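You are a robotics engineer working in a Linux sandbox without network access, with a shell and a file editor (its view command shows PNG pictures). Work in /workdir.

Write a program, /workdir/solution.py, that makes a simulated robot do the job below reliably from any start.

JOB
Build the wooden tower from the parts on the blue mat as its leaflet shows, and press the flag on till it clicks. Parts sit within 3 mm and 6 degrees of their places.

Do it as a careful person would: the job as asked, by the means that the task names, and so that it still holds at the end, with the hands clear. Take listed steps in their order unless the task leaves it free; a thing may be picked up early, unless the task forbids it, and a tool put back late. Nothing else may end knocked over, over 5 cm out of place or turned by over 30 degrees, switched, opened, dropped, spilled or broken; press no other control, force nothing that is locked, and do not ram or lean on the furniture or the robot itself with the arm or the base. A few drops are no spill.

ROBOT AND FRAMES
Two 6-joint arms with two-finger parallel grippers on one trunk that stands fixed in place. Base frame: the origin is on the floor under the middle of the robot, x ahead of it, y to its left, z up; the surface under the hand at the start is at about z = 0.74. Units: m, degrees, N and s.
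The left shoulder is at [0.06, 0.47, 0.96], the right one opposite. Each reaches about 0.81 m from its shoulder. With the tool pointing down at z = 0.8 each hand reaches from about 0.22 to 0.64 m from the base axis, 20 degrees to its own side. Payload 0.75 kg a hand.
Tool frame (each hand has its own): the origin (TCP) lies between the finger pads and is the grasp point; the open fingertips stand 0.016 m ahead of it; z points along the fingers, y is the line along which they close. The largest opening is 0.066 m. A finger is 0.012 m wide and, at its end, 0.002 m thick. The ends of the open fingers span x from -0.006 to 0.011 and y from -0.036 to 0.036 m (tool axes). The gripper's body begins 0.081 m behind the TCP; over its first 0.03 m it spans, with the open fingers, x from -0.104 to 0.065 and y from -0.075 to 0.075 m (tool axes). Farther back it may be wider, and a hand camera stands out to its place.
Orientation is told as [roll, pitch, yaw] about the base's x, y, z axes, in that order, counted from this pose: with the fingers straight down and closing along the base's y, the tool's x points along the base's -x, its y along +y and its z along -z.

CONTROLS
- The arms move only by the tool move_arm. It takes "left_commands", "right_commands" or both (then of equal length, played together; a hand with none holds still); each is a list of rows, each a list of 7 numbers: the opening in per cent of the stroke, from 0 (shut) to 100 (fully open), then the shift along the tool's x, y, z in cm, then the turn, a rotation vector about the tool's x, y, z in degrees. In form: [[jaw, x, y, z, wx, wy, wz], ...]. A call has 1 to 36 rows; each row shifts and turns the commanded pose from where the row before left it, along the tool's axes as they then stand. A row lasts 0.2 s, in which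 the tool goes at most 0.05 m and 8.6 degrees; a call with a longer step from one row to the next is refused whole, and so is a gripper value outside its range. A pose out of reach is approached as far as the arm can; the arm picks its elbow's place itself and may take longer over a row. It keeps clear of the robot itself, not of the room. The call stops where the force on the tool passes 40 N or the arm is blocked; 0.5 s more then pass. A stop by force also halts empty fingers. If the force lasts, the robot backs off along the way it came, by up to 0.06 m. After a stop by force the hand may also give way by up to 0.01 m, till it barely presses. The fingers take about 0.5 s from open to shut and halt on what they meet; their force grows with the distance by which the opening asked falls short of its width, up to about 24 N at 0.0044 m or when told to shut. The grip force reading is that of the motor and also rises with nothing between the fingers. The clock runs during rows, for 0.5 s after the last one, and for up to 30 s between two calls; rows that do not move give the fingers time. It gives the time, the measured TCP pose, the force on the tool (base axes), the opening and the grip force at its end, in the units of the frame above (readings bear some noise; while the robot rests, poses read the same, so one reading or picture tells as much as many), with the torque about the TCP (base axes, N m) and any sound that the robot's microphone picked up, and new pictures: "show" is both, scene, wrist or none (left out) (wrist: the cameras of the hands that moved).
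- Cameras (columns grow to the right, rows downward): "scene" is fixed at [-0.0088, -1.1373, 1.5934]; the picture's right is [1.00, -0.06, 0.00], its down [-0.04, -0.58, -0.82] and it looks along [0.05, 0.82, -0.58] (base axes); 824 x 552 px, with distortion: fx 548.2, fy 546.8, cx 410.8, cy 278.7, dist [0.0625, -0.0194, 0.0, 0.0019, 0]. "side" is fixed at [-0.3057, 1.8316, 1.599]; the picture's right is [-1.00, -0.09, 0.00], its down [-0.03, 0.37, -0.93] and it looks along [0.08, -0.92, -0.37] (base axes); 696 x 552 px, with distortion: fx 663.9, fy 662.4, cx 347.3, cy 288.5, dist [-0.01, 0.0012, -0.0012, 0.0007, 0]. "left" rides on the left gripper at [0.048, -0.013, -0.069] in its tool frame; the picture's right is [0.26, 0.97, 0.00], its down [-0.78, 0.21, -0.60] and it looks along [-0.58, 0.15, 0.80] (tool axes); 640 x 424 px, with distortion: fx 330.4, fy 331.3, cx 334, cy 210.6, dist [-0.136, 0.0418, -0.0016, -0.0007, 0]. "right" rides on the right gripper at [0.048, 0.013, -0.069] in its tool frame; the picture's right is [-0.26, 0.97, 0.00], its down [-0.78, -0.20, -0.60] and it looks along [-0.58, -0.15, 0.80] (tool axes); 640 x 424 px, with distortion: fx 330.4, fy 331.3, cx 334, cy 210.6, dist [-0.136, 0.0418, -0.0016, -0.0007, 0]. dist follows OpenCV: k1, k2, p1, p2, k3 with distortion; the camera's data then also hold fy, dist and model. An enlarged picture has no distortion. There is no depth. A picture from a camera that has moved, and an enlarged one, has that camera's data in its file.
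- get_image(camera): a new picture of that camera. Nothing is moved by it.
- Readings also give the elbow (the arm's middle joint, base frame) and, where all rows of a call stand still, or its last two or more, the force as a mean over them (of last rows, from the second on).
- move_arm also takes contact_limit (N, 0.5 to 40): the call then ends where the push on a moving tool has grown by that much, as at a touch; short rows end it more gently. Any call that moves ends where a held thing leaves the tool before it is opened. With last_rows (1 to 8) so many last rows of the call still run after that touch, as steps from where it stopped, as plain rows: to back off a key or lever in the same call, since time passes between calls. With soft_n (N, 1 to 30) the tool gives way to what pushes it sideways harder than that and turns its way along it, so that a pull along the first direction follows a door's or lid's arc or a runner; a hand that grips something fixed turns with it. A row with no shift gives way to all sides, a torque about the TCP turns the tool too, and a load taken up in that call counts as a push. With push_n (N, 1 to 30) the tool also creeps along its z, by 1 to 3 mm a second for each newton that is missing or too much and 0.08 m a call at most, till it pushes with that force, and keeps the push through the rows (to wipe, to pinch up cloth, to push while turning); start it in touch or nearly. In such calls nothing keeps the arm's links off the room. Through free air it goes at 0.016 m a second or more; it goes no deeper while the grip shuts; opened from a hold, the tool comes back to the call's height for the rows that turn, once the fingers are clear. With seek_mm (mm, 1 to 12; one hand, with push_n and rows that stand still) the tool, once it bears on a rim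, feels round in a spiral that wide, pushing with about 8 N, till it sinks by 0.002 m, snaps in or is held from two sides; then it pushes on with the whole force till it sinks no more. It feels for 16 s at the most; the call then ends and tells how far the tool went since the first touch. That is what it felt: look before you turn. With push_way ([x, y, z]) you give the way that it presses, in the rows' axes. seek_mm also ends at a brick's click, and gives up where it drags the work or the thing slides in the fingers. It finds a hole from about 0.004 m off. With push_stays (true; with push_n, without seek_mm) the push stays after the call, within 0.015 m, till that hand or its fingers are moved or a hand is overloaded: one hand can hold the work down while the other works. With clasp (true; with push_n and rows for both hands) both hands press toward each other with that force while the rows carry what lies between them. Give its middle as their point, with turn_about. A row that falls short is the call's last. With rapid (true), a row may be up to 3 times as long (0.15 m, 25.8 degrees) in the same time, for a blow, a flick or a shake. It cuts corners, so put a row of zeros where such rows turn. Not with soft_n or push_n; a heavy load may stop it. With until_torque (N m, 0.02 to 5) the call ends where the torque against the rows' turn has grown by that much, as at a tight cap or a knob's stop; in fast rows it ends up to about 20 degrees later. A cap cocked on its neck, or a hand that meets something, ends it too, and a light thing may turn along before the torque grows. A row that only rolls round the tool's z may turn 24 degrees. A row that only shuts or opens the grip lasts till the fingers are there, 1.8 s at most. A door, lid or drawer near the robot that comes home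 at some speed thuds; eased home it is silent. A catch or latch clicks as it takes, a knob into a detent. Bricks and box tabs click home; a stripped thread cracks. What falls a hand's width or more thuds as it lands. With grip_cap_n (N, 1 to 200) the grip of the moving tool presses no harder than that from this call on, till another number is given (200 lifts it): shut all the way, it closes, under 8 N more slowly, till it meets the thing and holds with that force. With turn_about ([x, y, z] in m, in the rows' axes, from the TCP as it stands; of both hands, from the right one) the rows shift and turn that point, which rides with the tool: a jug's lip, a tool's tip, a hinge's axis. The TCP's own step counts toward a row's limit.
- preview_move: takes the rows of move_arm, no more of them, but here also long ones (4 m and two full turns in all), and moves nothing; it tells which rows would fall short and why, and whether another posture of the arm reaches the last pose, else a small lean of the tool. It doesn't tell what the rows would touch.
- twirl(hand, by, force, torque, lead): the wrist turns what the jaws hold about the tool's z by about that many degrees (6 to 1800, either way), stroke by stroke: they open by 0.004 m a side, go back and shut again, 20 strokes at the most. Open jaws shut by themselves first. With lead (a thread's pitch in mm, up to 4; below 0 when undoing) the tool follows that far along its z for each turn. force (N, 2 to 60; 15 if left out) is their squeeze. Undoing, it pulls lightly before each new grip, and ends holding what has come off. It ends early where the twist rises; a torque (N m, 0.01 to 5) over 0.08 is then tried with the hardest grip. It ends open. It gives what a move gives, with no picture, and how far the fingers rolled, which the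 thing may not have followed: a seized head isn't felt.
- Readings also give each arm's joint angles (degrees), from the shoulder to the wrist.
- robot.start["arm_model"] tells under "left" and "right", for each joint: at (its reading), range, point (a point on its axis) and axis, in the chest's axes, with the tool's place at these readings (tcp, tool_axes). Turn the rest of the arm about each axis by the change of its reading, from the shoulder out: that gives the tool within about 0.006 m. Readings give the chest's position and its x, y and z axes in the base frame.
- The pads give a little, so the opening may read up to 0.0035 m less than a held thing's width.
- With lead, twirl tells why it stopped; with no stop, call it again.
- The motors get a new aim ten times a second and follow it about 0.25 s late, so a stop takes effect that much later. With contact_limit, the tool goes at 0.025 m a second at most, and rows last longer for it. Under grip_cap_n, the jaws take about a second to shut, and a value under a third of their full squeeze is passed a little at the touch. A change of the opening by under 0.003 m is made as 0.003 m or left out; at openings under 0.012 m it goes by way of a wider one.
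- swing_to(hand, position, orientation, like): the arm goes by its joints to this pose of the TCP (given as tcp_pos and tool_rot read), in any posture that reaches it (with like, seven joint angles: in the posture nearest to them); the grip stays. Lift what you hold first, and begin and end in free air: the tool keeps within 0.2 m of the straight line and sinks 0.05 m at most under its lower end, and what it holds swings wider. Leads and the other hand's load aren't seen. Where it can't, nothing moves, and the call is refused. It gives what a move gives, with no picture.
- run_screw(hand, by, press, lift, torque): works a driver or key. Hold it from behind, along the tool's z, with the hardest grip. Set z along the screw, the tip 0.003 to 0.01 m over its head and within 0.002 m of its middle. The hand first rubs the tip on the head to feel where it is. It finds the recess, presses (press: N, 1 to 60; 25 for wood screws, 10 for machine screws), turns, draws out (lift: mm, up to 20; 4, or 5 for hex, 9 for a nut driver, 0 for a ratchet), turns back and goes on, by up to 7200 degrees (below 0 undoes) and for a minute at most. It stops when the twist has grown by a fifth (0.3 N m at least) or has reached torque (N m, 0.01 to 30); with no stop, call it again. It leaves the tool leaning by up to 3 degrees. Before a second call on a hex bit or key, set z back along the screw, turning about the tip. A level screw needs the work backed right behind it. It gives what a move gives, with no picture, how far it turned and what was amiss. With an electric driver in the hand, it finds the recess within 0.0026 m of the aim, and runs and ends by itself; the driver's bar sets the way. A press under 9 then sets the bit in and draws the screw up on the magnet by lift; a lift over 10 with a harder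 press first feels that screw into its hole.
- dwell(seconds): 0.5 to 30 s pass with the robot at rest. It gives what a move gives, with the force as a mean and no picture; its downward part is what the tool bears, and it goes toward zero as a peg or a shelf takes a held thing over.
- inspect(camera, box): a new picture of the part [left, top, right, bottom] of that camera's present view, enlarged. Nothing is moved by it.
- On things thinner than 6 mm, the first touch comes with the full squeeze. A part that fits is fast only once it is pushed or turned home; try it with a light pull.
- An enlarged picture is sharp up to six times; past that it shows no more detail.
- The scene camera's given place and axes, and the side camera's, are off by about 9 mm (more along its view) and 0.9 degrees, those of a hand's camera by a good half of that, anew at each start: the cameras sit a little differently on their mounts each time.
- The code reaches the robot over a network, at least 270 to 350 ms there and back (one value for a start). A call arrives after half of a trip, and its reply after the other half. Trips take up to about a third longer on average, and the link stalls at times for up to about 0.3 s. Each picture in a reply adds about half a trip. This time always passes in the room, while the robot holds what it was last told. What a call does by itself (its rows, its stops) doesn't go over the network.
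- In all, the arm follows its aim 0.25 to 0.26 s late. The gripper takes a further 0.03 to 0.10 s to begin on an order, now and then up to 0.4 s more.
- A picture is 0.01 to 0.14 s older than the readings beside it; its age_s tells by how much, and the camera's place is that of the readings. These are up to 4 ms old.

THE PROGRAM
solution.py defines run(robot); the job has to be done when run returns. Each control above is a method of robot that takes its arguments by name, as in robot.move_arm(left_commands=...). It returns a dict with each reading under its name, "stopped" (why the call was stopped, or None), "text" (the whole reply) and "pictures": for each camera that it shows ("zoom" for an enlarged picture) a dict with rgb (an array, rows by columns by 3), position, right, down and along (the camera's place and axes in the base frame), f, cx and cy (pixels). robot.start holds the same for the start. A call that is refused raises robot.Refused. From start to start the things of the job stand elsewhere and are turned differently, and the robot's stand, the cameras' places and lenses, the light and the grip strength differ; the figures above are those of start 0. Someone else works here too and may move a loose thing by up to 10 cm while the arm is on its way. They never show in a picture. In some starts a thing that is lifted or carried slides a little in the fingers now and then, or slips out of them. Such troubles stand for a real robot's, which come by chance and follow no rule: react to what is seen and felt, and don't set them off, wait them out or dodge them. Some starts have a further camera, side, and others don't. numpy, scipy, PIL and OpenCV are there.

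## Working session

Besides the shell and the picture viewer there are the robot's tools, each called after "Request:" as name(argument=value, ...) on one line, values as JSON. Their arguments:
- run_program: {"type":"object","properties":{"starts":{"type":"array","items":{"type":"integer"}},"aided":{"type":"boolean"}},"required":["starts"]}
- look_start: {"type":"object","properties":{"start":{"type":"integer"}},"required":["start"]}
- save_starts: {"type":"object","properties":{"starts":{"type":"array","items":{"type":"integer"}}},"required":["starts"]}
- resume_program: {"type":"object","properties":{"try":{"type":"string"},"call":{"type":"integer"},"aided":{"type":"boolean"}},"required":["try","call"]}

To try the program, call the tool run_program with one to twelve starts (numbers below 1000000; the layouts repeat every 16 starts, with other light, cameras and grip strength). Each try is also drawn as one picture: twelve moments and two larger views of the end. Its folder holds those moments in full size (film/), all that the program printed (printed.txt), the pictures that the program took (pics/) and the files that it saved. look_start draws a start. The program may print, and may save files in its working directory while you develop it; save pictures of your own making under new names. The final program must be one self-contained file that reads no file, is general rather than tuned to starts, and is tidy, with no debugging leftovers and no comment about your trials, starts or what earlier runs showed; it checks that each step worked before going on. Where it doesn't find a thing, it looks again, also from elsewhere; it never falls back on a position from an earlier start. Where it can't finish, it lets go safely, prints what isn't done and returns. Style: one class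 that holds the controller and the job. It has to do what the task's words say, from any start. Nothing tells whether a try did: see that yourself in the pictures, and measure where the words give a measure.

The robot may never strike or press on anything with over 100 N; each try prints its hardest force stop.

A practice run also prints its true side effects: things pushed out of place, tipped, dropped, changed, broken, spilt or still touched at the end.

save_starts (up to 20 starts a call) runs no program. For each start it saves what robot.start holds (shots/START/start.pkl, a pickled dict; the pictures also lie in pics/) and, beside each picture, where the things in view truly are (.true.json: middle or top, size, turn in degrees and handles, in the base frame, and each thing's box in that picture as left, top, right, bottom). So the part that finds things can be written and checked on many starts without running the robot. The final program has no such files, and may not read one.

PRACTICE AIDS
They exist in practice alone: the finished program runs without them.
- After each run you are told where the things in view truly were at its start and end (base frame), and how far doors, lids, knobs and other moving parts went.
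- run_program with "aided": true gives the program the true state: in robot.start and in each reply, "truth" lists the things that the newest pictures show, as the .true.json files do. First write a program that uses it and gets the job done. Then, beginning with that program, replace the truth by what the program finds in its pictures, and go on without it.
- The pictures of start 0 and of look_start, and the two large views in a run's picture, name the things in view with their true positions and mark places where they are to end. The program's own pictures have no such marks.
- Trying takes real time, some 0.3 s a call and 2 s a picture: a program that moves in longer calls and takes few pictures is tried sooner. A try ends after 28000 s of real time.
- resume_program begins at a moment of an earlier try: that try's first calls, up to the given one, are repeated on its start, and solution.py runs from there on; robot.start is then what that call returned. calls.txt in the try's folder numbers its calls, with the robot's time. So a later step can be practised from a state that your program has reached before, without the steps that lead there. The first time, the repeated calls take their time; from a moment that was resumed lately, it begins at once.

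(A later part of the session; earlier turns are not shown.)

```bash
cd /workdir; cat src/e_ctrl.py src/f_look.py
```

```text
# ---------------------------------------------------------------- the controller and the job

FRICTION = np.array([0.33, 0.26, 0.25, 0.08, 0.07, 0.28]) * DEG
COMPLIANCE = np.array([0, 1, 1.1, 6, 1.8, 0]) * DEG / 100
STIFFNESS = np.array([200, 350, 430, 50, 120, 25]) * 1000.0
PARKED = np.array([0, -12, 100, 0, 92, 0]) * DEG
QUARTER_TURNS = spin(Z, np.arange(4) * np.pi / 2)

# The leaflet's steps: the part, its seats on the base, the parts that carry it, and how deep it engages.
LEAFLET = [Record(name=name, seats=QUARTER_TURNS[:count] @ pose(seat), below=below, depth=depth) for name, count, seat, below, depth in (
    ("large leg", 4, (-49, -49, 8), "base", 6),
    ("arch", 4, (0, -60, 8), "base", 6),
    ("large deck", 1, (0, 0, 68), "large leg", 6),
    ("small leg", 4, (-27, -27, 75), "large deck", 5),
    ("small deck", 1, (0, 0, 121), "small leg", 6),
    ("wide shaft", 1, (0, 0, 128), "small deck", 5),
    ("middle shaft", 1, (0, 0, 170), "wide shaft", 8),
    ("narrow shaft", 1, (0, 0, 208), "middle shaft", 8),
    ("cabin", 1, (0, 0, 242), "narrow shaft", 8),
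    ("dome", 1, (0, 0, 254), "cabin", 7),
    ("flag", 1, (0, 0, 271), "dome", 6))]


def sag(hand, q):
    """By how much the joints must be aimed beyond q to bear the arm's weight there."""
    frames = arm_poses(hand, q[..., None, :] + 1e-6 * np.eye(7, 6))
    energy = sum(share * frame[..., 2, 3] for share, frame in zip((0.17, 0.105, 0.065), frames))
    return COMPLIANCE * (energy[..., :6] - energy[..., 6:]) / 1e-6


def new_part(name):
    """A part has a pose while its place on the table is known, and a seat once it is in the tower."""
    return Record(name=name, shape=SHAPES[name], pose=None, seat=None, doubtful=False, failures=0)


class TowerBuilder:
    """Every check that fails raises a RuntimeError; the job then goes on from what the cameras show."""

    def __init__(self, robot):
        self.robot = robot
        self.arms = {hand: Record(hand=hand, error=np.zeros(6), bias=np.zeros(6), friction=FRICTION.copy(), aim=None,
                                  jaw=FULL_OPENING, held=None, parked=True) for hand in HANDS}
        self.base, self.site, self.lost_at, self.clicked = new_part("base"), None, None, False
        self.parts = [new_part(step.name) for step in LEAFLET for _ in step.seats]
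        self.blue, self.clutter = np.zeros(MAP_SIZE, bool), np.full(MAP_SIZE, TABLE, "f4")
        self.note(robot.start)

    # ------------------------------------------------------------ what stands where

    def built(self):
        return [part for part in self.parts if part.seat is not None]

    def loose(self, but=None):
        return [part for part in self.parts if part.pose is not None and part is not but]

    def missing(self):
        return [part for part in self.parts if part.pose is None and part.seat is None
                and all(arm.held is not part for arm in self.arms.values())]

    def tower(self, but=None):
        if self.base.pose is None:
            return []
        return [(self.base.shape, self.base.pose)] * (but is not self.base) + [
            (part.shape, self.base.pose @ part.seat) for part in self.built()]

    def bodies(self, but=None):
        return self.tower(but) + [(part.shape, part.pose) for part in self.loose(but)]

    # ------------------------------------------------------------ moving

    def note(self, reading):
        for hand, arm in self.arms.items():
            arm.q, arm.opening = read_joints(reading, hand), reading[hand + "_width"] * 1000
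        holds_flag = any(arm.held and arm.held.name == "flag" for arm in self.arms.values())
        self.clicked |= holds_flag and any(word in reading.get("heard", "") for word in ("snap", "click"))
        self.reading = reading
        return reading

    def tool(self, arm):
        """Where the tool truly is."""
        return forward(arm.hand, arm.q + arm.error)

    def joints(self, arm, tool):
        """The readings at which the tool truly has this pose."""
        return backward(arm.hand, tool) - arm.error

    def anchor(self, arm):
        """Makes the commanded pose, from which all rows count, a known one."""
        arm.aim = arm.q + sag(arm.hand, arm.q) + arm.bias
        aim = forward(arm.hand, arm.aim)
        turn = Rotation.from_rotvec(rotvec(aim @ POINTING_DOWN)).as_euler("xyz", degrees=True)
        self.note(self.robot.swing_to(hand=arm.hand, position=(aim[:3, 3] / 1000).tolist(), orientation=turn.tolist()))

    def send(self, arm, aims, **options):
        """Leads the commanded pose through these joint angles, a row for each or as many as it takes."""
        path = [arm.aim]
        for aim in aims:
            step = offset(*forward(arm.hand, np.array([path[-1], aim])))
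            count = max(np.linalg.norm(step[:3]) / 45, np.linalg.norm(step[3:]) / (8 * DEG), 1)
            path += list(np.linspace(path[-1], aim, int(np.ceil(count)) + 1)[1:])
        poses = forward(arm.hand, np.array(path))
        steps = inv(poses[:-1]) @ poses[1:]
        rows = np.c_[np.full(len(steps), 100 * arm.jaw / FULL_OPENING).clip(0, 100), steps[:, :3, 3] / 10, rotvec(steps) / DEG]
        for some in np.array_split(rows, -(-len(rows) // 36)):
            if self.note(self.robot.move_arm(**{arm.hand + "_commands": some.tolist()}, **options))["stopped"]:
                arm.aim = arm.q
                raise RuntimeError(self.reading["stopped"])
        arm.aim = path[-1]
        if arm.held and arm.opening < 3:
            raise RuntimeError(f"the {arm.held.name} has slipped out")

    def follow(self, arm, path, free=True):
        """Moves through these readings, aiming beyond them by the sag and the friction of each joint.

        In free air, what the arm falls short by improves the aim of the next move.
        """
        path = np.r_[[arm.q], path]
        way = np.sign(np.diff(path, axis=0)) * (np.ptp(path, axis=0) > 0.03 * DEG)
        weight = sag(arm.hand, path)
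        aims = path + weight + arm.bias + (arm.friction + 0.38 * abs(weight)) * np.r_[0.8 * way[:1], way]
        self.send(arm, np.r_[aims, aims[-1:]])
        if free:
            short = (path[-1] - arm.q).clip(-0.4 * DEG, 0.4 * DEG) * (abs(path[-1] - path[0]) > 0.3 * DEG)
            arm.bias += 0.15 * short
            arm.friction += 0.1 * short * way[-1]

    def carried(self, arm):
        """Points on the hand and on what it holds, in the tool's axes."""
        points = hand_points(max(arm.jaw, arm.opening))
        return np.r_[points, apply(arm.in_hand, arm.held.shape.corners)] if arm.held else points

    def travel(self, arm, tool, alone=True):
        """Takes the tool to a pose: straight up, over all that stands in the way, and straight down."""
        for other in self.arms.values():
            if alone and other is not arm and not other.parked:
                self.park(other)
        heights = np.maximum(height_map(self.bodies(), TABLE, 18), self.clutter)
        ends, routes = np.array([self.tool(arm), tool]), []
        for top in ends[:, 2, 3].min() + np.arange(0, 420, 20):
            up, down = (self.joints(arm, pose(np.outer(np.linspace(0, rise, 1 + int(np.ceil(rise / 25))), Z)) @ end)
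                        .clip(JOINT_LOW, JOINT_HIGH) for end, rise in zip(ends, (top - ends[:, 2, 3]).clip(0)))
            length = np.linalg.norm(offset(*forward(arm.hand, np.array([up[-1], down[-1]])))[:3])
            share = np.linspace(0, 1, 3 + int(max(length / 30, abs(down[-1] - up[-1]).max() / (6 * DEG))))
            across = up[-1] + np.outer(share - 0.1 * np.sin(2 * np.pi * share), down[-1] - up[-1])
            points = arm_points(arm.hand, np.r_[across, (across[1:] + across[:-1]) / 2] + arm.error, self.carried(arm))
            routes.append((intrusion(heights, points).max(), np.r_[up[1:], across[len(up) == 1:], down[::-1][len(down) == 1:]]))
            if routes[-1][0] < 0:
                break
        arm.parked = False
        self.follow(arm, min(routes, key=lambda route: route[0])[1])

    def stroke(self, arm, tool, pace=10.0, free=True):
        """Moves the tool along a straight line, by pace in each row."""
        start = self.tool(arm)
        step = offset(start, tool)
        count = int(np.ceil(max(np.linalg.norm(step[:3]) / pace, np.linalg.norm(step[3:]) / (5 * DEG), 1)))
        self.follow(arm, self.joints(arm, nudge(start, np.outer(np.arange(1, count + 1) / count, step))), free)

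    def settle(self, arm, tool, point, tolerance):
        """Strokes to a pose till the given point of the tool is there within the tolerances along x, y and z."""
        for _ in range(5):
            self.stroke(arm, tool, 6)
            if (abs(offset(self.tool(arm), tool, point)) < np.r_[tolerance, [1.2 * DEG] * 3]).all():
                break

    def grip(self, arm, opening):
        arm.jaw = min(opening, FULL_OPENING)
        self.send(arm, [arm.aim] * 2)

    def park(self, arm):
        self.travel(arm, forward(arm.hand, PARKED), alone=False)
        arm.parked = True

    # ------------------------------------------------------------ looking

    def view(self, arm, picture):
        tool = self.tool(arm)
        return make_view(picture, tool @ arm.mount, fingers_at(tool, arm.opening))

    def snapshot(self, arm):
        return self.robot.get_image(camera=arm.hand)["pictures"][arm.hand]

    def enlarge(self, arm, box):
        return self.view(arm, self.robot.inspect(camera=arm.hand, box=[round(v) for v in box])["pictures"]["zoom"])

    def zoom(self, arm, points, margin):
        """An enlarged view that holds the points and a margin round them."""
        lens = self.robot.start["pictures"][arm.hand]
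        size, local = np.array(lens["rgb"].shape[1::-1]), apply(inv(self.tool(arm) @ arm.mount), points)
        rays = np.concatenate([(local[:, :2] + side * margin) / local[:, 2:].clip(20) for side in (-1, 1)]).clip(-1.1, 1.1)
        bend = np.polyval([*lens["dist"][1::-1], 1], (rays ** 2).sum(1, keepdims=True))
        pixels = (rays * bend * lens["f"] + [lens["cx"], lens["cy"]]).clip(0, size)
        half = size / 2 * max(*np.ptp(pixels, axis=0) / size, 1 / 6)
        middle = np.clip((pixels.min(0) + pixels.max(0)) / 2, half, size - half)
        return self.enlarge(arm, np.r_[middle - half, middle + half])

    def viewpoints(self, arm, target, distance):
        """Tool poses in reach from which the camera has the target above the fingertips."""
        yaw, tilt, side = grid(np.arange(-90, 91, 15) * DEG, np.arange(-20, 46, 5) * DEG, np.arange(-30, 31, 10) * DEG).T
        turned = spin(Z, yaw) @ spin(Y, -tilt) @ spin(X, side) @ POINTING_DOWN
        tools = pose(target) @ turned @ pose(-apply(arm.mount, distance * unit(np.array([[0, -0.3, 1]])))[0])
        return tools[joint_room(self.joints(arm, tools)) > 4 * DEG]

    def face(self, arm, target, distance, yaw=0, tilt=0):
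        """Turns the camera to the target, with the tool as near to the wished yaw and tilt as can be."""
        tools = self.viewpoints(arm, target, distance)
        miss = rotvec(tools @ inv(spin(Z, yaw) @ spin(Y, -tilt) @ POINTING_DOWN))
        if len(tools):
            self.travel(arm, tools[np.linalg.norm(miss * [1, 1, 0.4], axis=1).argmin()])
        return len(tools) > 0

    # ------------------------------------------------------------ calibrating

    def find_mount(self, arm, pictures):
        """Finds where the camera sits on the hand, from the fingers in its pictures."""
        given, camera = self.robot.start["pictures"][arm.hand], np.eye(4)
        camera[:3] = np.c_[given["right"], given["down"], given["along"], np.array(given["position"]) * 1000]
        mount = inv(read_tool(self.robot.start, arm.hand)) @ pose(camera[:3, 3], rotvec(camera))
        view = make_view({**given, "rgb": np.mean([picture["rgb"] for picture in pictures], 0, "f4")}, mount)
        (far, far_at), (near, near_at) = fingers_at(np.eye(4), arm.opening)
        spread, attached = [5, 3.5, 5] + [0.4 * DEG] * 3, [(far, inv(near_at) @ far_at)]
        found = search(view, near, near_at, spread, attached=attached, tries=6)
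        found = fit(view, near, near_at, spread, start=found.pose, attached=attached)
        arm.mount = near_at @ inv(found.pose) @ mount
        arm.lens = make_view(given, arm.mount)

    def first_sight(self, arm):
        """Finds the camera's mount, and the base, which may seem askew to an arm that is not calibrated."""
        shape, pictures = SHAPES["base"], [self.robot.start["pictures"][arm.hand]]
        self.find_mount(arm, pictures)
        for x, y, yaw in ((540, -30, 0), (540, 0, 0.5), (560, 120, 0), (560, -160, 0), (420, 0, -0.5)):
            target = np.array([x, y, TABLE])
            self.face(arm, target, 440, yaw)
            pictures.append(self.snapshot(arm))
            if len(pictures) > 2:
                self.find_mount(arm, pictures)
                view = self.view(arm, pictures[-1])
                fits = [fit(view, shape, at, [20, 20, 20, 0.08, 0.08, 0.1], (5, 4, 3, 2, 1.5, 1, 1))
                        for at in candidates(view, shape, RESTS["base"][:1], target, 280, lambda spots: TABLE, 8)]
                found = max(fits, key=lambda f: f.score * (f.seen > 0.3))
                if found.score > 0.5:
                    return found
        raise RuntimeError("the base is nowhere to be seen")

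    def adjust(self, sightings):
        """Finds the joint offsets, and the base's place, that best explain all sightings of the base."""
        shape, start = SHAPES["base"], level(sightings[0].base)

        def unpack(x):
            return dict(zip(HANDS, x[:12].reshape(2, 6) * DEG)), start @ pose(x[12:15], x[15] * DEG * Z)

        def misses(x):
            errors, base = unpack(x)
            return np.r_[np.ravel([s.weight @ offset(base, forward(s.hand, s.q + errors[s.hand]) @ s.seen, shape.centre)
                                   for s in sightings]), x / ([1, 1, 1, 3, 1.5, 3] * 2 + [99, 99, 0.7, 99])]

        result = least_squares(misses, np.zeros(16), loss="soft_l1", f_scale=2)
        errors, self.base.pose = unpack(result.x)
        for hand, arm in self.arms.items():
            arm.error = errors[hand]

    def calibrate(self):
        """Looks at the base from several sides with each hand, to learn how far the joint readings are off."""
        shape, sightings = SHAPES["base"], []
        for arm, side in zip(self.arms.values(), (1, -1)):
            found = self.first_sight(arm)
            if sightings:
                found.pose = min(found.pose @ shape.alike, key=lambda at: abs(heading(at @ inv(self.base.pose))))
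            for k, (distance, yaw, tilt) in enumerate([(0, 0, 0), (330, -45, 10), (250, -70, 25), (250, 0, 5), (280, 30, 25), (260, -40, -10)]):
                if k:
                    if not self.face(arm, self.base.pose[:3, 3], distance, side * yaw * DEG, tilt * DEG):
                        continue
                    view = self.zoom(arm, apply(self.base.pose, shape.corners), 12)
                    found = search(view, shape, self.base.pose, [6, 6, 4, 0.015, 0.015, 0.03])
                    found = fit(view, shape, found.pose, [6, 6, 6, 0.03, 0.03, 0.03])
                if found.score > 0.5:
                    doubt = np.linalg.inv(found.information) + np.diag([0.7] * 3 + [0.2 * DEG] * 3) ** 2
                    sightings.append(Record(hand=arm.hand, q=arm.q, base=found.pose, seen=inv(self.tool(arm)) @ found.pose,
                                            weight=np.linalg.inv(np.linalg.cholesky(doubt))))
                    self.adjust(sightings)
```

```bash
cd /workdir; cat src/g_find.py src/h_plan.py
```

```text
    # ------------------------------------------------------------ finding the parts

    def identify(self, arm, target, reach, fallen, least):
        """Looks round the target for the missing parts, and keeps those that bear a closer look."""
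        view = self.enlarge(arm, [174, 0, 494, 212])
        view.cover += self.bodies()
        self.blue |= on_table(view, view.rgb[..., 2] > 1.22 * view.rgb[..., 0])
        levels = cv2.dilate(height_map([body for body in self.tower() if body[0].radius > 70], TABLE, 0), np.ones((21, 21)))
        names, guesses = {part.name for part in self.missing()}, []
        spread = np.array([2, 2, 2] + [0.05 if fallen else 0.01] * 2 + [0.05])
        for name in sorted(names):
            shape, rests = SHAPES[name], RESTS[name][slice(None) if fallen else slice(1, 3) if name == "flag" else slice(1)]
            for at in candidates(view, shape, rests, target, reach, lambda spots: levels[cells(spots)], 6 + 12 // len(names)):
                found = fit(view, shape, at, 1.5 * spread, (2.5, 2, 1.4, 1))
                if found.score > 0.48 and found.seen > 0.4 and found.pose[0, 3] > NEAR_EDGE and wooden(view, shape, found.pose):
                    guesses.append(Record(name=name, shape=shape, pose=found.pose, score=found.score))
        guesses.sort(key=lambda guess: -guess.score - guess.shape.radius / 300)
        while guesses := [guess for guess in guesses if any(part.name == guess.name for part in self.missing())
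                          and not any(overlap(guess, part) for part in self.loose())]:
            view = self.zoom(arm, apply(guesses[0].pose, guesses[0].shape.corners), 15)
            near = np.array([np.linalg.norm(offset(guesses[0].pose, guess.pose)[:3]) < 20 for guess in guesses])
            fits = [(guess.name, search(view, guess.shape, guess.pose, spread, self.bodies())) for guess in itertools.compress(guesses, near)]
            name, found = max(fits, key=lambda entry: entry[1].score * (entry[1].seen > 0.4))
            if found.score > least and found.seen > 0.4:
                next(part for part in self.missing() if part.name == name).pose = found.pose
            guesses = list(itertools.compress(guesses, ~near))

    def survey(self, stations, distance, yaw, fallen, least, whole=False):
        """Each hand looks over its side of the table from these stations, as long as parts are missing."""
        for arm, side in zip(self.arms.values(), (1, -1)):
            for x, y in stations:
                target = np.array([x, side * y, TABLE])
                if whole or self.missing():
                    arm.jaw = FULL_OPENING
                    if self.face(arm, target, distance, side * yaw, 0.1):
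                        self.identify(arm, target, 0.65 * distance, fallen, least)

    def nearest_arm(self, point):
        return min(self.arms.values(), key=lambda arm: np.linalg.norm(point - SHOULDER[arm.hand]))

    def review(self, arm, target):
        """Takes for missing whatever part near the target is no longer where it was."""
        for part in self.loose():
            if np.linalg.norm((part.pose[:3, 3] - target)[:2]) < 90:
                view = self.zoom(arm, apply(part.pose, part.shape.corners), 15)
                found = search(view, part.shape, part.pose, [3, 3, 2, 0.01, 0.01, 0.05], self.bodies(part))
                if found.seen > 0.5:
                    part.pose = found.pose if found.score > 0.6 else None

    def find_missing(self):
        """Looks near the place where a part was lost, and then over the whole table, ever more closely."""
        if self.lost_at is not None:
            target, self.lost_at = np.r_[self.lost_at[:2], TABLE], None
            arm = self.nearest_arm(target)
            arm.jaw = FULL_OPENING
            for yaw, tilt in ((0, 0.1), (-1, 0.3), (1, 0.3)):
                if self.missing() and self.face(arm, target, 380, yaw, tilt):
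                    self.review(arm, target)
                    self.identify(arm, target, 150, True, 0.66)
        fine = [(x, y) for x, ys in ((310, (70, 240, 410)), (470, (430, 250, 70)), (650, (80, 250, 420))) for y in ys]
        self.survey(fine, 380, 0.3, False, 0.65)
        self.survey(fine, 380, -0.7, True, 0.6)
        if self.missing():
            raise LookupError(f"a {self.missing()[0].name} is nowhere to be seen")

    def check(self, arm, part, spread):
        """Takes a close look at a loose part or the base, to see exactly where it is."""
        view = self.zoom(arm, apply(part.pose, part.shape.corners), 14)
        found = search(view, part.shape, part.pose, spread, self.bodies(part))
        if found.score < 0.55:
            self.lose(part, part.pose)
            raise RuntimeError(f"the {part.name} is not where it was")
        part.pose = self.keep_yaw(part, part.pose, found.pose)

    def lose(self, part, at):
        if part is self.base:
            self.site = None
            self.base.doubtful = True
        else:
            part.pose, self.lost_at = None, at[:3, 3]

    def find_base(self):
        """Finds the base, with all that stands on it, after it has been moved."""
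        before, shape = self.base.pose, self.base.shape
        arm, attached = self.nearest_arm(before[:3, 3]), [(part.shape, part.seat) for part in self.built()]
        for yaw in (0, -0.8, 0.8):
            if self.face(arm, before[:3, 3], 450, yaw, 0.15):
                view = self.view(arm, self.snapshot(arm))
                found = max((fit(view, shape, at, [5, 5, 2, 0.01, 0.01, 0.1], (3, 2, 1.5, 1, 1), attached=attached)
                             for at in candidates(view, shape, RESTS["base"][:1], before[:3, 3], 150, lambda spots: TABLE, 8)),
                            key=lambda f: f.score * (f.seen > 0.2))
                if found.score > 0.5:
                    self.base.pose = level(min(found.pose @ QUARTER_TURNS, key=lambda at: abs(heading(at @ inv(before)))))
                    self.base.doubtful = False
                    return
        raise LookupError("the base is nowhere to be seen")

    @staticmethod
    def keep_yaw(part, before, after):
        """The dome's yaw does not show from above, so a new sighting leaves it as it was."""
        return after @ spin(Z, heading(inv(after) @ before)) if part.name == "dome" else after

    def check_held(self, arm, view=None):
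        """Measures how the held part sits between the fingers, in which it may have slid. Tells whether that worked."""
        shape, tool = arm.held.shape, self.tool(arm)
        view = moved(view or self.zoom(arm, apply(tool @ arm.in_hand, shape.corners), 12), inv(tool))
        kept = search(view, shape, arm.in_hand, [0.8, 1, 0.8, 0.025, 0.012, 0.025])
        slid = search(view, shape, arm.in_hand, [4, 1, 4, 0.03, 0.15, 0.03])
        found = slid if slid.score > kept.score + 0.055 else kept
        if found.score > 0.5:
            arm.in_hand = self.keep_yaw(arm.held, arm.in_hand, found.pose)
        return found.score > 0.5
    # ------------------------------------------------------------ planning

    def map_mat(self):
        """Outlines the mat. Off it, and away from the parts, other things may stand: the farther, the taller."""
        _, labels, sizes, _ = cv2.connectedComponentsWithStats(self.blue.astype(np.uint8))
        mat = np.argwhere(labels == 1 + sizes[1:, cv2.CC_STAT_AREA].argmax()) + MAP_CORNER
        self.mat, x = outline(mat), MAP_CORNER[0] + np.arange(MAP_SIZE[0])[:, None]
        away = distance_from(self.mat | (height_map(self.bodies(), 0, 15) > 0) | (x < mat[:, 0].min()))
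        self.clutter = (TABLE + np.minimum(1.3 * away, np.where(x > mat[:, 0].max(), 250, 130))).astype("f4")

    def room(self, but):
        """Height maps of what the hand must keep off, and of what it had better keep off."""
        loose, tower = [(part.shape, part.pose) for part in self.loose(but)], self.tower(but)
        return Record(hard=np.maximum(height_map(loose, TABLE + 1, 3.5), height_map(tower, TABLE, 1.5)),
                      soft=height_map(loose + tower, TABLE, 8))

    def effort(self, room, tools, openings):
        """How awkward these tool poses are for either arm; infinite where they are out of reach or blocked."""
        costs, tilt = np.full((2, len(tools)), np.inf), np.arccos(np.clip(-tools[:, 2, 2], -1, 1))
        for cost, arm in zip(costs, self.arms.values()):
            able = np.flatnonzero((tilt < 65 * DEG) & (np.linalg.norm(apply(tools, -HAND_LENGTH * Z[None])[:, 0] - SHOULDER[arm.hand], axis=1) < 605))
            if not len(able):
                continue
            q = self.joints(arm, np.array([tools[able], tools[able] @ pose(-STAND_OFF * Z), pose(40 * Z) @ tools[able]]))
            slack = joint_room(q).min(0)
            able, q, slack = able[slack > 2 * DEG], q[0, slack > 2 * DEG], slack[slack > 2 * DEG]
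            if not len(able):
                continue
            points = arm_points(arm.hand, q + arm.error, hand_points(openings[able]))
            depth = np.max([intrusion(room.hard, points - back * tools[able, None, :3, 2]) for back in (0, 12, 24, 36)], 0)
            cost[able] = np.where(depth > 0, np.inf, (tilt[able] / (30 * DEG)) ** 2 + 8 * DEG / slack
                                  + intrusion(room.soft, points).clip(0, 10) / 7 + intrusion(self.clutter, points).clip(0) / 12)
        return costs

    def stops(self, part, at, reserved=False):
        """Poses in which a part can rest on the mat, well clear of all else."""
        rests = RESTS[part.name][:1 if at[2, 2] > 0.9 else 3]
        clear = distance_from((height_map(self.bodies(part), 0, 0) > 0) | reserved) - max(span_of(part.shape, t) for t in rests)
        spots = grid(np.arange(280, 640, 10), np.arange(-450, 451, 10), [TABLE])
        spots = spots[(distance_from(~self.mat)[cells(spots)] > 15) & (clear[cells(spots)] > 10)]
        merit = clear[cells(spots)].clip(0, 25) - abs(spots[:, 0] - 340) / 15 - abs(abs(spots[:, 1]) - 150) / 40
        chosen = []
        for spot in spots[np.argsort(-merit)]:
            if len(chosen) < 12 and all(np.linalg.norm(spot - other) > 45 for other in chosen):
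                chosen.append(spot)
        return [pose(spot, yaw * Z) @ rest for spot in chosen for rest in rests for yaw in np.arange(0, 360, 20) * DEG]

    def corridor(self, site):
        """What the base sweeps on its way to a site, and the loose parts that stand in it."""
        way = nudge(self.base.pose, np.outer(np.linspace(0, 1, 5), offset(self.base.pose, site)))
        swept = distance_from(outline(apply(way, square(150, 0)).reshape(-1, 3))) < 12
        return swept, [part for part in self.loose() if swept[cells(apply(part.pose, part.shape.points))].any()]

    def choose_site(self):
        """A place for the tower where both hands reach all seats, with few parts in the way."""
        yaw = np.round(heading(self.base.pose) / (np.pi / 2)) * np.pi / 2
        sites = pose(grid((370, 385, 400, 415), (-20, 0, 20, 40, 60), [TABLE]), yaw * Z)
        return min(sites, key=lambda site: len(self.corridor(site)[1]) + (site[0, 3] - 370) / 25 + abs(site[1, 3] - 20) / 40)

    def plan(self, parts, goals, grasps, may_stop=False):
        """The first carry of the easiest way for one of the parts to one of the goals, by way of stops where need be."""
        def costs(room, poses):
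            return np.array([self.effort(room, at @ grasps.tools, grasps.openings) for at in poses]).reshape(-1, 2, len(grasps.tools))

        plans = []
        for with_stops in (False, True)[:1 + may_stop]:
            for part in parts:
                room, stops = self.room(part), self.stops(part, part.pose) if with_stops else []
                sunk = max(0, TABLE - apply(part.pose, part.shape.corners)[:, 2].min())
                start, finish, pause = costs(room, [pose(sunk * Z) @ part.pose]), costs(room, goals), costs(room, stops)
                to_go = finish
                for _ in range(2):
                    onward = (pause + to_go.min(0)).min((1, 2), keepdims=True) + STOP_EFFORT
                    to_go = np.r_[finish, pause + onward]
                total = varied(start, part) + to_go
                target, hand, index = np.unravel_index(total.argmin(), total.shape)
                plans.append(Record(part=part, arm=self.arms[HANDS[hand]], grasp=grasps.tools[index], width=grasps.widths[index],
                                    opening=grasps.openings[index], goal=[*goals, *stops][target], last=target < len(goals),
                                    effort=total.min()))
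            best = min(plans, key=lambda plan: plan.effort)
            if best.effort < STOP_EFFORT + 2:
                break
        return best

    def plan_carry(self, parts, goals):
        """Like plan. Where no proper grasp reaches any of the parts, a rough one brings one of them nearer."""
        best = self.plan(parts, goals, GRASPS[parts[0].name], may_stop=True)
        for part in parts:
            if np.isinf(best.effort):
                stops = [stop for stop in self.stops(part, part.pose) if stop[2, :3] @ part.pose[2, :3] > 0.95]
                best = self.plan([part], stops[::3], rough_grasps(part.name, part.pose))
                best.last = False
        if np.isinf(best.effort):
            raise LookupError(f"there is no way to carry the {best.part.name}")
        return best
```

```bash
cd /workdir; cat src/i_job.py src/z_run.py; cat dev/hook.py
```

```text
    # ------------------------------------------------------------ handling a part

    def pick(self, plan):
        """Closes the fingers on a part."""
        arm, part, grasp, planned = plan.arm, plan.part, plan.grasp, plan.part.pose
        arm.jaw = plan.opening
        self.travel(arm, part.pose @ grasp @ pose(-STAND_OFF * Z))
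        for _ in range(3):
            before = part.pose = settled(part.pose)
            self.check(arm, part, [3, 3, 2, 0.012, 0.012, 0.05])
            if (abs(offset(planned, part.pose)) > [12, 12, 12, 0.2, 0.2, 0.2]).any():
                raise RuntimeError(f"the {part.name} has moved")
            if (abs(offset(before, part.pose, apply(grasp, PAD[None])[0])) < [3, 3, 3, 0.06, 0.06, 0.06]).all():
                break
            self.stroke(arm, part.pose @ grasp @ pose(-STAND_OFF * Z))
        part.failures += 1
        self.stroke(arm, part.pose @ grasp @ pose(-12 * Z))
        self.settle(arm, part.pose @ grasp, PAD, [1.3, 1.3, 1.3])
        arm.in_hand = inv(self.tool(arm)) @ part.pose
        self.grip(arm, 0)
        if not plan.width - 4 < arm.opening < plan.opening - 5:
            self.grip(arm, plan.opening)
            raise RuntimeError(f"the fingers have missed the {part.name}")
        arm.held, part.pose, self.clicked = part, part.pose if part is self.base else None, False
        part.failures -= 1

    def let_go(self, arm):
        arm.held.pose, arm.held = self.tool(arm) @ arm.in_hand, None
        self.grip(arm, arm.opening + 11)
        self.stroke(arm, self.tool(arm) @ pose(-STAND_OFF * Z), free=False)

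    def release(self, arm):
        """Lets go, and looks at how the part has come to rest."""
        part = arm.held
        self.let_go(arm)
        self.check(arm, part, [2, 2, 2, 0.03, 0.03, 0.03])

    def set_down(self, arm, goal):
        """Puts the held part on the table."""
        self.travel(arm, pose(25 * Z) @ goal @ inv(arm.in_hand))
        self.check_held(arm)
        self.stroke(arm, pose(10 * Z) @ goal @ inv(arm.in_hand))
        self.stroke(arm, pose(-2 * Z) @ goal @ inv(arm.in_hand), 4, free=False)
        self.release(arm)

    def slide_base(self):
        """Pinches the base's rim and slides it to the site. Where no pinch gets it there, it stays."""
        plan = self.plan([self.base], [self.site], GRASPS["base"])
        if np.isinf(plan.effort):
            self.site = self.base.pose
            return
        self.pick(plan)
        height = (self.tool(plan.arm) @ plan.arm.in_hand)[2, 3] - TABLE + 1
        self.stroke(plan.arm, pose(height * Z) @ self.site @ inv(plan.arm.in_hand), 6, free=False)
        self.release(plan.arm)

    def find_hole(self, arm):
        """Shows the dome's underside to the other hand's camera, to learn how its square hole is turned."""
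        other = next(other for other in self.arms.values() if other is not arm)
        side, shape = np.sign(SHOULDER[other.hand][1]), arm.held.shape
        spot = np.array([self.base.pose[0, 3] + 110, 0, TABLE + 370])
        swing, roll, twist = grid(np.arange(-30, 31, 15) * DEG, np.arange(60, 101, 10) * DEG, np.arange(0, 360, 15) * DEG).T
        tools = pose(spot) @ spin(Z, swing) @ spin(X, side * roll) @ spin(Z, twist) @ inv(arm.in_hand)
        merit = joint_room(self.joints(arm, tools)).clip(None, 15 * DEG) + 0.3 * roll.clip(None, 90 * DEG) - 0.1 * abs(swing)
        self.travel(arm, tools[merit.argmax()])
        dome = self.tool(arm) @ arm.in_hand
        swing, pitch, twist = grid(np.arange(-45, 46, 15) * DEG, np.arange(40, 101, 10) * DEG, np.arange(0, 360, 15) * DEG).T
        tools = (pose(dome[:3, 3]) @ spin(Z, swing) @ spin(X, -side * pitch) @ spin(Z, twist) @ POINTING_DOWN
                 @ pose(-apply(other.mount, 200 * unit(np.array([[0, -0.3, 1]])))[0]))
        merit = joint_room(self.joints(other, tools)).clip(None, 15 * DEG) + unit(dome[:3, 3] - (tools @ other.mount)[:, :3, 3]) @ dome[:3, 2]
        other.jaw = FULL_OPENING
        self.travel(other, tools[merit.argmax()], alone=False)
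        view = self.zoom(other, apply(dome, shape.corners), 22)
        fingers = fingers_at(self.tool(arm), arm.opening)
        found = search(view, shape, dome, [6, 6, 6, 0.02, 0.02, 0.02], attached=[(s, inv(dome) @ t) for s, t in fingers])
        cover = [(s, found.pose @ inv(dome) @ t) for s, t in fingers]
        fits = [fit(view, shape, found.pose @ spin(Z, yaw), [1, 1, 1, 0.1, 0.1, 0.1], (4, 3, 2, 1.4, 1, 1), cover=cover)
                for yaw in np.arange(-45, 45, 15) * DEG]
        hole = max(fits, key=lambda f: f.score)
        self.park(other)
        if hole.score < 0.5:
            raise RuntimeError("the dome's hole does not show")
        arm.in_hand = arm.in_hand @ spin(Z, heading(inv(dome) @ hole.pose))

    def vantage(self, arm, hover, support):
        """A pose near the hover from which the camera sees past the held part onto its support."""
        shifts = np.r_[[0 * Z], [spin(Z, turn)[:3, 0] * reach for reach in (25, 50, 90) for turn in np.arange(0, 360, 45) * DEG]]
        tools, heights, merits = pose(shifts) @ hover, height_map(self.bodies(), TABLE, 7), []
        for tool, shift in zip(tools, shifts):
            way = pose(np.outer((0.35, 0.7, 1), shift)) @ hover
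            clear = joint_room(self.joints(arm, tool)) > 2 * DEG and intrusion(heights, apply(way, self.carried(arm))).max() < 0
            cover = fingers_at(tool, arm.opening) + [(arm.held.shape, tool @ arm.in_hand)]
            seen = len(edge_points(moved(arm.lens, tool), support, cover).points) if clear or not shift.any() else 0
            merits.append(np.log(seen + 0.1) - np.linalg.norm(shift) / 80)
        return tools[np.argmax(merits)]

    def sight(self, arm, step, seat):
        """Looks at the held part and its support in one picture. Returns the pose that the part is to have."""
        seats = [(part.shape, part.seat) for part in self.built()]
        below = [(part.shape, part.seat) for part in self.built() if part.name == step.below] or [(self.base.shape, np.eye(4))]
        support = [(shape, self.base.pose @ at) for shape, at in below]
        self.travel(arm, self.vantage(arm, self.base.pose @ pose((step.depth + 20) * Z) @ seat @ inv(arm.in_hand), support))
        held = (arm.held.shape, self.tool(arm) @ arm.in_hand)
        view = self.zoom(arm, np.concatenate([apply(at, shape.corners) for shape, at in support + [held]]), 10)
        if not self.check_held(arm, view):
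            raise RuntimeError(f"the {arm.held.name} is not as it was in the fingers")
        cover = [(arm.held.shape, self.tool(arm) @ arm.in_hand)] + [(part.shape, part.pose) for part in self.loose()]
        tower = search(view, self.base.shape, self.base.pose, [3, 3, 2, 0.004, 0.004, 0.015], cover, seats)
        (shape, first), guess = below[0], tower.pose @ below[0][1]
        cover += [(s, tower.pose @ at) for s, at in [(self.base.shape, np.eye(4))] + seats if s is not shape]
        found = search(view, shape, guess, [1.2, 1.2, 0.5, 0.005, 0.005, 0.02], cover, [(s, inv(first) @ at) for s, at in below[1:]])
        if min(tower.score, found.score) < 0.5:
            self.lose(self.base, None)
            raise RuntimeError("the tower is not where it was")
        self.base.pose = level(tower.pose)
        goal = self.base.pose @ seat
        goal[:3, 3] = (found.pose @ inv(first) @ seat)[:3, 3]
        return goal

    def press(self, arm, goal):
        """Presses the held flag straight down, harder and harder, till it clicks."""
        for force in range(8, 64, 4):
            if self.clicked or force > 8 and self.reading[arm.hand + "_wrist_force"][2] > 33:
                break
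            slope = jacobian(arm.hand, arm.q)
            miss = offset(self.tool(arm), goal @ inv(arm.in_hand)) * [1, 1, 0, 1, 1, 1]
            torque = slope.T @ np.r_[-force * Z, np.cross((goal - self.tool(arm))[:3, 3], -force * Z)]
            self.send(arm, [arm.q + sag(arm.hand, arm.q) + arm.bias + np.linalg.solve(slope, miss) + torque / STIFFNESS] * 3)
        self.follow(arm, [arm.q], free=False)

    def insert(self, arm, goal, depth):
        """Lowers the held part into its seat, circling where it meets the rim. Tells whether it went in."""
        def tool(x=0, y=0, z=0):
            return goal @ pose([x, y, z]) @ inv(arm.in_hand)

        def height():
            return (inv(goal) @ self.tool(arm) @ arm.in_hand)[2, 3]

        self.stroke(arm, tool(z=depth + 20), 15)
        self.stroke(arm, tool(z=depth + 11))
        self.settle(arm, tool(z=depth + 4), arm.in_hand[:3, 3], [0.7, 0.7, 2.5])
        self.stroke(arm, tool(z=depth - 3.5), 3.8, free=False)
        for radius in (1.2, 1.6, 2, 0):
            if height() < depth - 1.8:
                self.stroke(arm, tool(z=-3), 3, free=False)
            if height() < depth / 2 or not radius:
                return height() < depth / 2
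            turns, levels = np.arange(16) * np.pi / 4, height() - np.linspace(0.5, 2.5, 16)
            helix = [tool(radius * np.cos(turn), radius * np.sin(turn), z) for turn, z in zip(turns, levels)]
            self.follow(arm, self.joints(arm, np.array(helix + [tool(z=levels[-1] - 1)])), free=False)

    def seat(self, arm, step, seats):
        """Puts the held part into the handiest of the seats, and sees that it sits there."""
        part = arm.held
        costs = self.effort(self.room(part), self.base.pose @ seats @ inv(arm.in_hand), np.full(len(seats), arm.opening + 10))
        arm.seat = seats[costs[HANDS.index(arm.hand)].argmin()]
        for _ in range(4):
            goal = self.sight(arm, step, arm.seat)
            home = self.insert(arm, goal, step.depth)
            if home and part.name == "flag":
                self.press(arm, goal)
            if self.clicked:
                return
            if home and part.name != "flag" and self.check_held(arm) and sits(self.tool(arm) @ arm.in_hand, goal, step.depth):
                self.release(arm)
                if not sits(part.pose, goal, step.depth):
                    raise RuntimeError(f"the {part.name} has not stayed in its seat")
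                part.pose, part.seat = None, arm.seat
                return
            self.stroke(arm, pose((step.depth + 12) * Z) @ self.tool(arm), 5, free=False)
        raise RuntimeError(f"the {part.name} does not go in")

    # ------------------------------------------------------------ the job

    def put_aside(self, arm):
        """Frees the hand after a setback."""
        part = arm.held
        if arm.opening < 3:
            arm.held = None
            self.lose(part, self.tool(arm))
        elif self.clicked:
            self.let_go(arm)
            part.pose, part.seat = None, arm.seat
        elif part is self.base:
            self.release(arm)
        else:
            part.failures += 1
            stops = np.array(self.stops(part, self.tool(arm) @ arm.in_hand))
            costs = self.effort(self.room(part), stops @ inv(arm.in_hand), np.full(len(stops), arm.opening + 10))
            self.set_down(arm, stops[varied(costs, part)[HANDS.index(arm.hand)].argmin()])

    def bring_base_near(self):
        """Takes one part out of the base's way or, with none left there, slides the base."""
        swept, in_the_way = self.corridor(self.site)
        if in_the_way:
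            plan = self.plan_carry(in_the_way[:1], self.stops(in_the_way[0], in_the_way[0].pose, swept))
            self.pick(plan)
            self.set_down(plan.arm, plan.goal)
        else:
            self.slide_base()

    def build_on(self):
        """Carries a part of the leaflet's first unfinished step to its seat, or to a stop on the way."""
        step = next(step for step in LEAFLET if any(part.name == step.name for part in self.loose()))
        taken = [part.seat[:3, 3] for part in self.built()]
        turns = SHAPES[step.name].alike if len(step.seats) > 1 else QUARTER_TURNS
        seats = np.concatenate([seat @ turns for seat in step.seats if not any(np.allclose(seat[:3, 3], at) for at in taken)])
        plan = self.plan_carry([part for part in self.loose() if part.name == step.name], self.base.pose @ seats)
        self.pick(plan)
        if not plan.last:
            return self.set_down(plan.arm, plan.goal)
        if step.name == "dome":
            self.find_hole(plan.arm)
        self.seat(plan.arm, step, seats)

    def advance(self):
        """Does the one thing that is due next."""
        for arm in self.arms.values():
            if arm.held:
                return self.put_aside(arm)
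        if self.base.doubtful:
            return self.find_base()
        if self.missing():
            return self.find_missing()
        if self.site is None:
            self.site = self.choose_site()
        if len(self.built()) < 8 and (abs(offset(self.base.pose, self.site)) > [15, 15, 15, 0.15, 0.15, 0.15]).any():
            return self.bring_base_near()
        self.build_on()

    def back_off(self):
        """Gets the working hand out of any touch."""
        for arm in self.arms.values():
            if not arm.parked and arm.held is not self.base and not self.clicked:
                if arm.held and arm.opening < 3:
                    self.lose(arm.held, self.tool(arm))
                    arm.held = None
                self.stroke(arm, pose(15 * Z) @ self.tool(arm) if arm.held else self.tool(arm) @ pose(-20 * Z), free=False)

    def prepare(self):
        for arm in self.arms.values():
            self.anchor(arm)
            arm.parked = False
        self.calibrate()
        self.survey([(370, 135), (370, 355), (590, 355), (590, 135)], 450, -0.25, False, 0.7, whole=True)
        self.find_missing()
        self.map_mat()

    def build(self):
        setbacks = 0
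        while len(self.built()) < len(self.parts):
            try:
                self.advance()
            except RuntimeError as setback:
                print("Setback:", setback)
                setbacks += 1
                if setbacks > 10:
                    raise
                self.back_off()


    def clear_hands(self):
        """Sets down what is still held, and parks both arms."""
        for arm in self.arms.values():
            for action in (self.put_aside, self.let_go, self.park):
                try:
                    if arm.held or action == self.park and not arm.parked:
                        action(arm)
                except (RuntimeError, LookupError, self.robot.Refused) as trouble:
                    print(f"While clearing the {arm.hand} hand:", trouble)

    def work(self):
        """Does the job. Where it cannot be finished, lets go safely and tells what is left."""
        try:
            self.prepare()
            self.build()
        except (RuntimeError, LookupError, self.robot.Refused) as trouble:
            print("Stopped:", trouble)
        self.clear_hands()
        left = [part.name for part in self.parts if part.seat is None]
        print("Not in the tower: " + ", ".join(left) if left else "The tower is built and the flag has clicked home.")


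def run(robot):
    TowerBuilder(robot).work()

import pickle, time, io, zlib, base64, traceback
np.set_printoptions(precision=2,suppress=True,linewidth=200)
U=np.array([1,1,1,1/DEG,1/DEG,1/DEG])
ALLSH={**SHAPES,'f-1':FINGERS[-1],'f1':FINGERS[1]}; SHID={id(v):k for k,v in ALLSH.items()}
class Pk(pickle.Pickler):
    def persistent_id(s,o): return SHID.get(id(o))
class Upk(pickle.Unpickler):
    def persistent_load(s,k): return ALLSH[k]
def dumps(o): f=io.BytesIO(); Pk(f).dump(o); return f.getvalue()
def loads(b): return Upk(io.BytesIO(b)).load()
class Recorder:
    def __init__(s,robot,first=0): s.r=robot; s.start=robot.start; s.Refused=robot.Refused; s.log=[('start',{},s.slim(robot.start))]; s.t0=time.time(); s.first=first; s.time=0
    def slim(s,r):
        r=dict(r); r['pictures']={k:{**p,'rgb':cv2.imencode('.png',np.ascontiguousarray(p['rgb']))[1]} for k,p in (r.get('pictures') or {}).items()}; return r
    def __getattr__(s,name):
        def call(**kw):
            r=getattr(s.r,name)(**kw); s.log.append((name,kw,s.slim(r))); s.time=r.get('time',s.time)
            snd=[l for l in r['text'].split('\n') if any(w in l for w in('click','sound','thud','crack','heard'))]
            if snd or r['stopped']: ev('!!',snd,r['stopped'])
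            return r
        return call
    def n(s): return len(s.log)-1+s.first
MOVES=[]; FITS=[]; CHECK=[]; EV=[]; CTX=[]; REC=[None]
def ev(*a): EV.append('%d %.0fs %s%s'%(REC[0].n(),REC[0].time,' '*len(CTX),' '.join(map(str,a))))
def brief(a):
    if isinstance(a,Record):
        if hasattr(a,'grasp'): t=a.part.pose@a.grasp if a.part.pose is not None else a.grasp; return '%s %s at %s tilt %.0f effort %.1f%s'%(a.arm.hand,a.part.name,t[:2,3].round(),np.degrees(np.arccos(-t[2,2].clip(-1,1))),a.effort,'' if a.last else ' ->stop')
        return getattr(a,'name',None) or getattr(a,'hand','')
    if isinstance(a,np.ndarray) and a.shape==(4,4): return '%s y%.1f'%(a[:3,3].round(1),heading(a)/DEG)
    return a if isinstance(a,(bool,np.bool_,int,float,str)) else ''
def wrap(name,loud=True):
    f=getattr(TowerBuilder,name)
    def g(s,*a,**k):
        if loud: ev(name,*[brief(x) for x in a])
        CTX.append(name)
        try: r=f(s,*a,**k)
        except Exception as e:
            if not hasattr(e,'told'): ev('RAISE',repr(e)); e.told=1
            raise
        finally: CTX.pop()
        if loud and r is not None and name not in QUIET_RESULT: ev(' ->',brief(r))
        return r
    setattr(TowerBuilder,name,g)
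QUIET_RESULT=('first_sight',)
for _n in 'calibrate find_missing find_base pick release set_down slide_base find_hole sight press insert seat put_aside back_off review audit'.split():
    if hasattr(TowerBuilder,_n): wrap(_n)
for _n in 'identify check check_held'.split(): wrap(_n,False)
DEPTH=[0]
def wrapfit(f):
    def g(view,shape,guess,spread,*a,**k):
        DEPTH[0]+=1
        try: r=f(view,shape,guess,spread,*a,**k)
        finally: DEPTH[0]-=1
        if not DEPTH[0] and CTX and not (CTX[-1]=='identify' and f.__name__=='fit') and CTX[-1]!='calibrate':
            FITS.append(Record(i=REC[0].n(),ctx=CTX[-1],kind=f.__name__,shape=shape,guess=guess,spread=spread,a=a,k=k,r=r,view=Record(**{**vars(view),'rgb':None,'filtered':{}})))
            if CTX[-1]!='identify': ev('#%d'%(len(FITS)-1),CTX[-1],f.__name__,SHID[id(shape)],'sc %.2f seen %.2f'%(r.score,r.seen),(offset(guess,r.pose,shape.centre)*U).round(1))
        return r
    return g
search,fit=wrapfit(search),wrapfit(fit)
_follow=TowerBuilder.follow
def follow_(s,arm,path,*a,**k):
    q0=arm.q; ok=_follow(s,arm,path,*a,**k); MOVES.append((arm.hand,q0,np.array(path),arm.aim.copy(),arm.q.copy(),REC[0].n()))
    if CTX and CTX[-1] in('insert','pick','set_down','release','slide_base'):
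        ev('  mv miss',(offset(forward(arm.hand,path[-1]+arm.error),s.tool(arm),PAD)*U).round(1),'F',s.reading[arm.hand+'_wrist_force'],'w %.1f'%arm.opening)
    return ok
TowerBuilder.follow=follow_
_advance=TowerBuilder.advance
def state(s):
    d={k:v for k,v in vars(s).items() if k not in('robot','reading')}; return zlib.compress(dumps(d),1)
def advance_(s):
    for a in s.arms.values(): a.lens.rgb=None
    CHECK.append((REC[0].n(),state(s))); ev('CHECKPOINT %d built %d'%(len(CHECK)-1,len(s.built()))); return _advance(s)
TowerBuilder.advance=advance_
RESUME=None
def main(robot): TowerBuilder(robot).work()
def run(robot):
    rec=REC[0]=Recorder(robot)
    if RESUME:
        rec.first,st,pics=pickle.loads(base64.b64decode(RESUME)); rec.start={**robot.start,'pictures':pics}
        def prepare(s): vars(s).update(loads(zlib.decompress(st)))
        TowerBuilder.prepare=prepare
        _note=TowerBuilder.note
        TowerBuilder.note=lambda s,r: _note(s,r) if 'left_tcp_pos' in r else None
    try: main(rec)
    except Exception: ev(traceback.format_exc()); print(traceback.format_exc()[-600:])
    finally:
        pickle.dump(rec.log,open('log.pkl','wb')); open('dbg.pkl','wb').write(dumps(dict(moves=MOVES,fits=FITS,check=CHECK,first=rec.first))); open('ev.txt','w').write('\n'.join(EV)+'\n')
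        print('real %.0f s, %d calls'%(time.time()-rec.t0,len(rec.log)))
```

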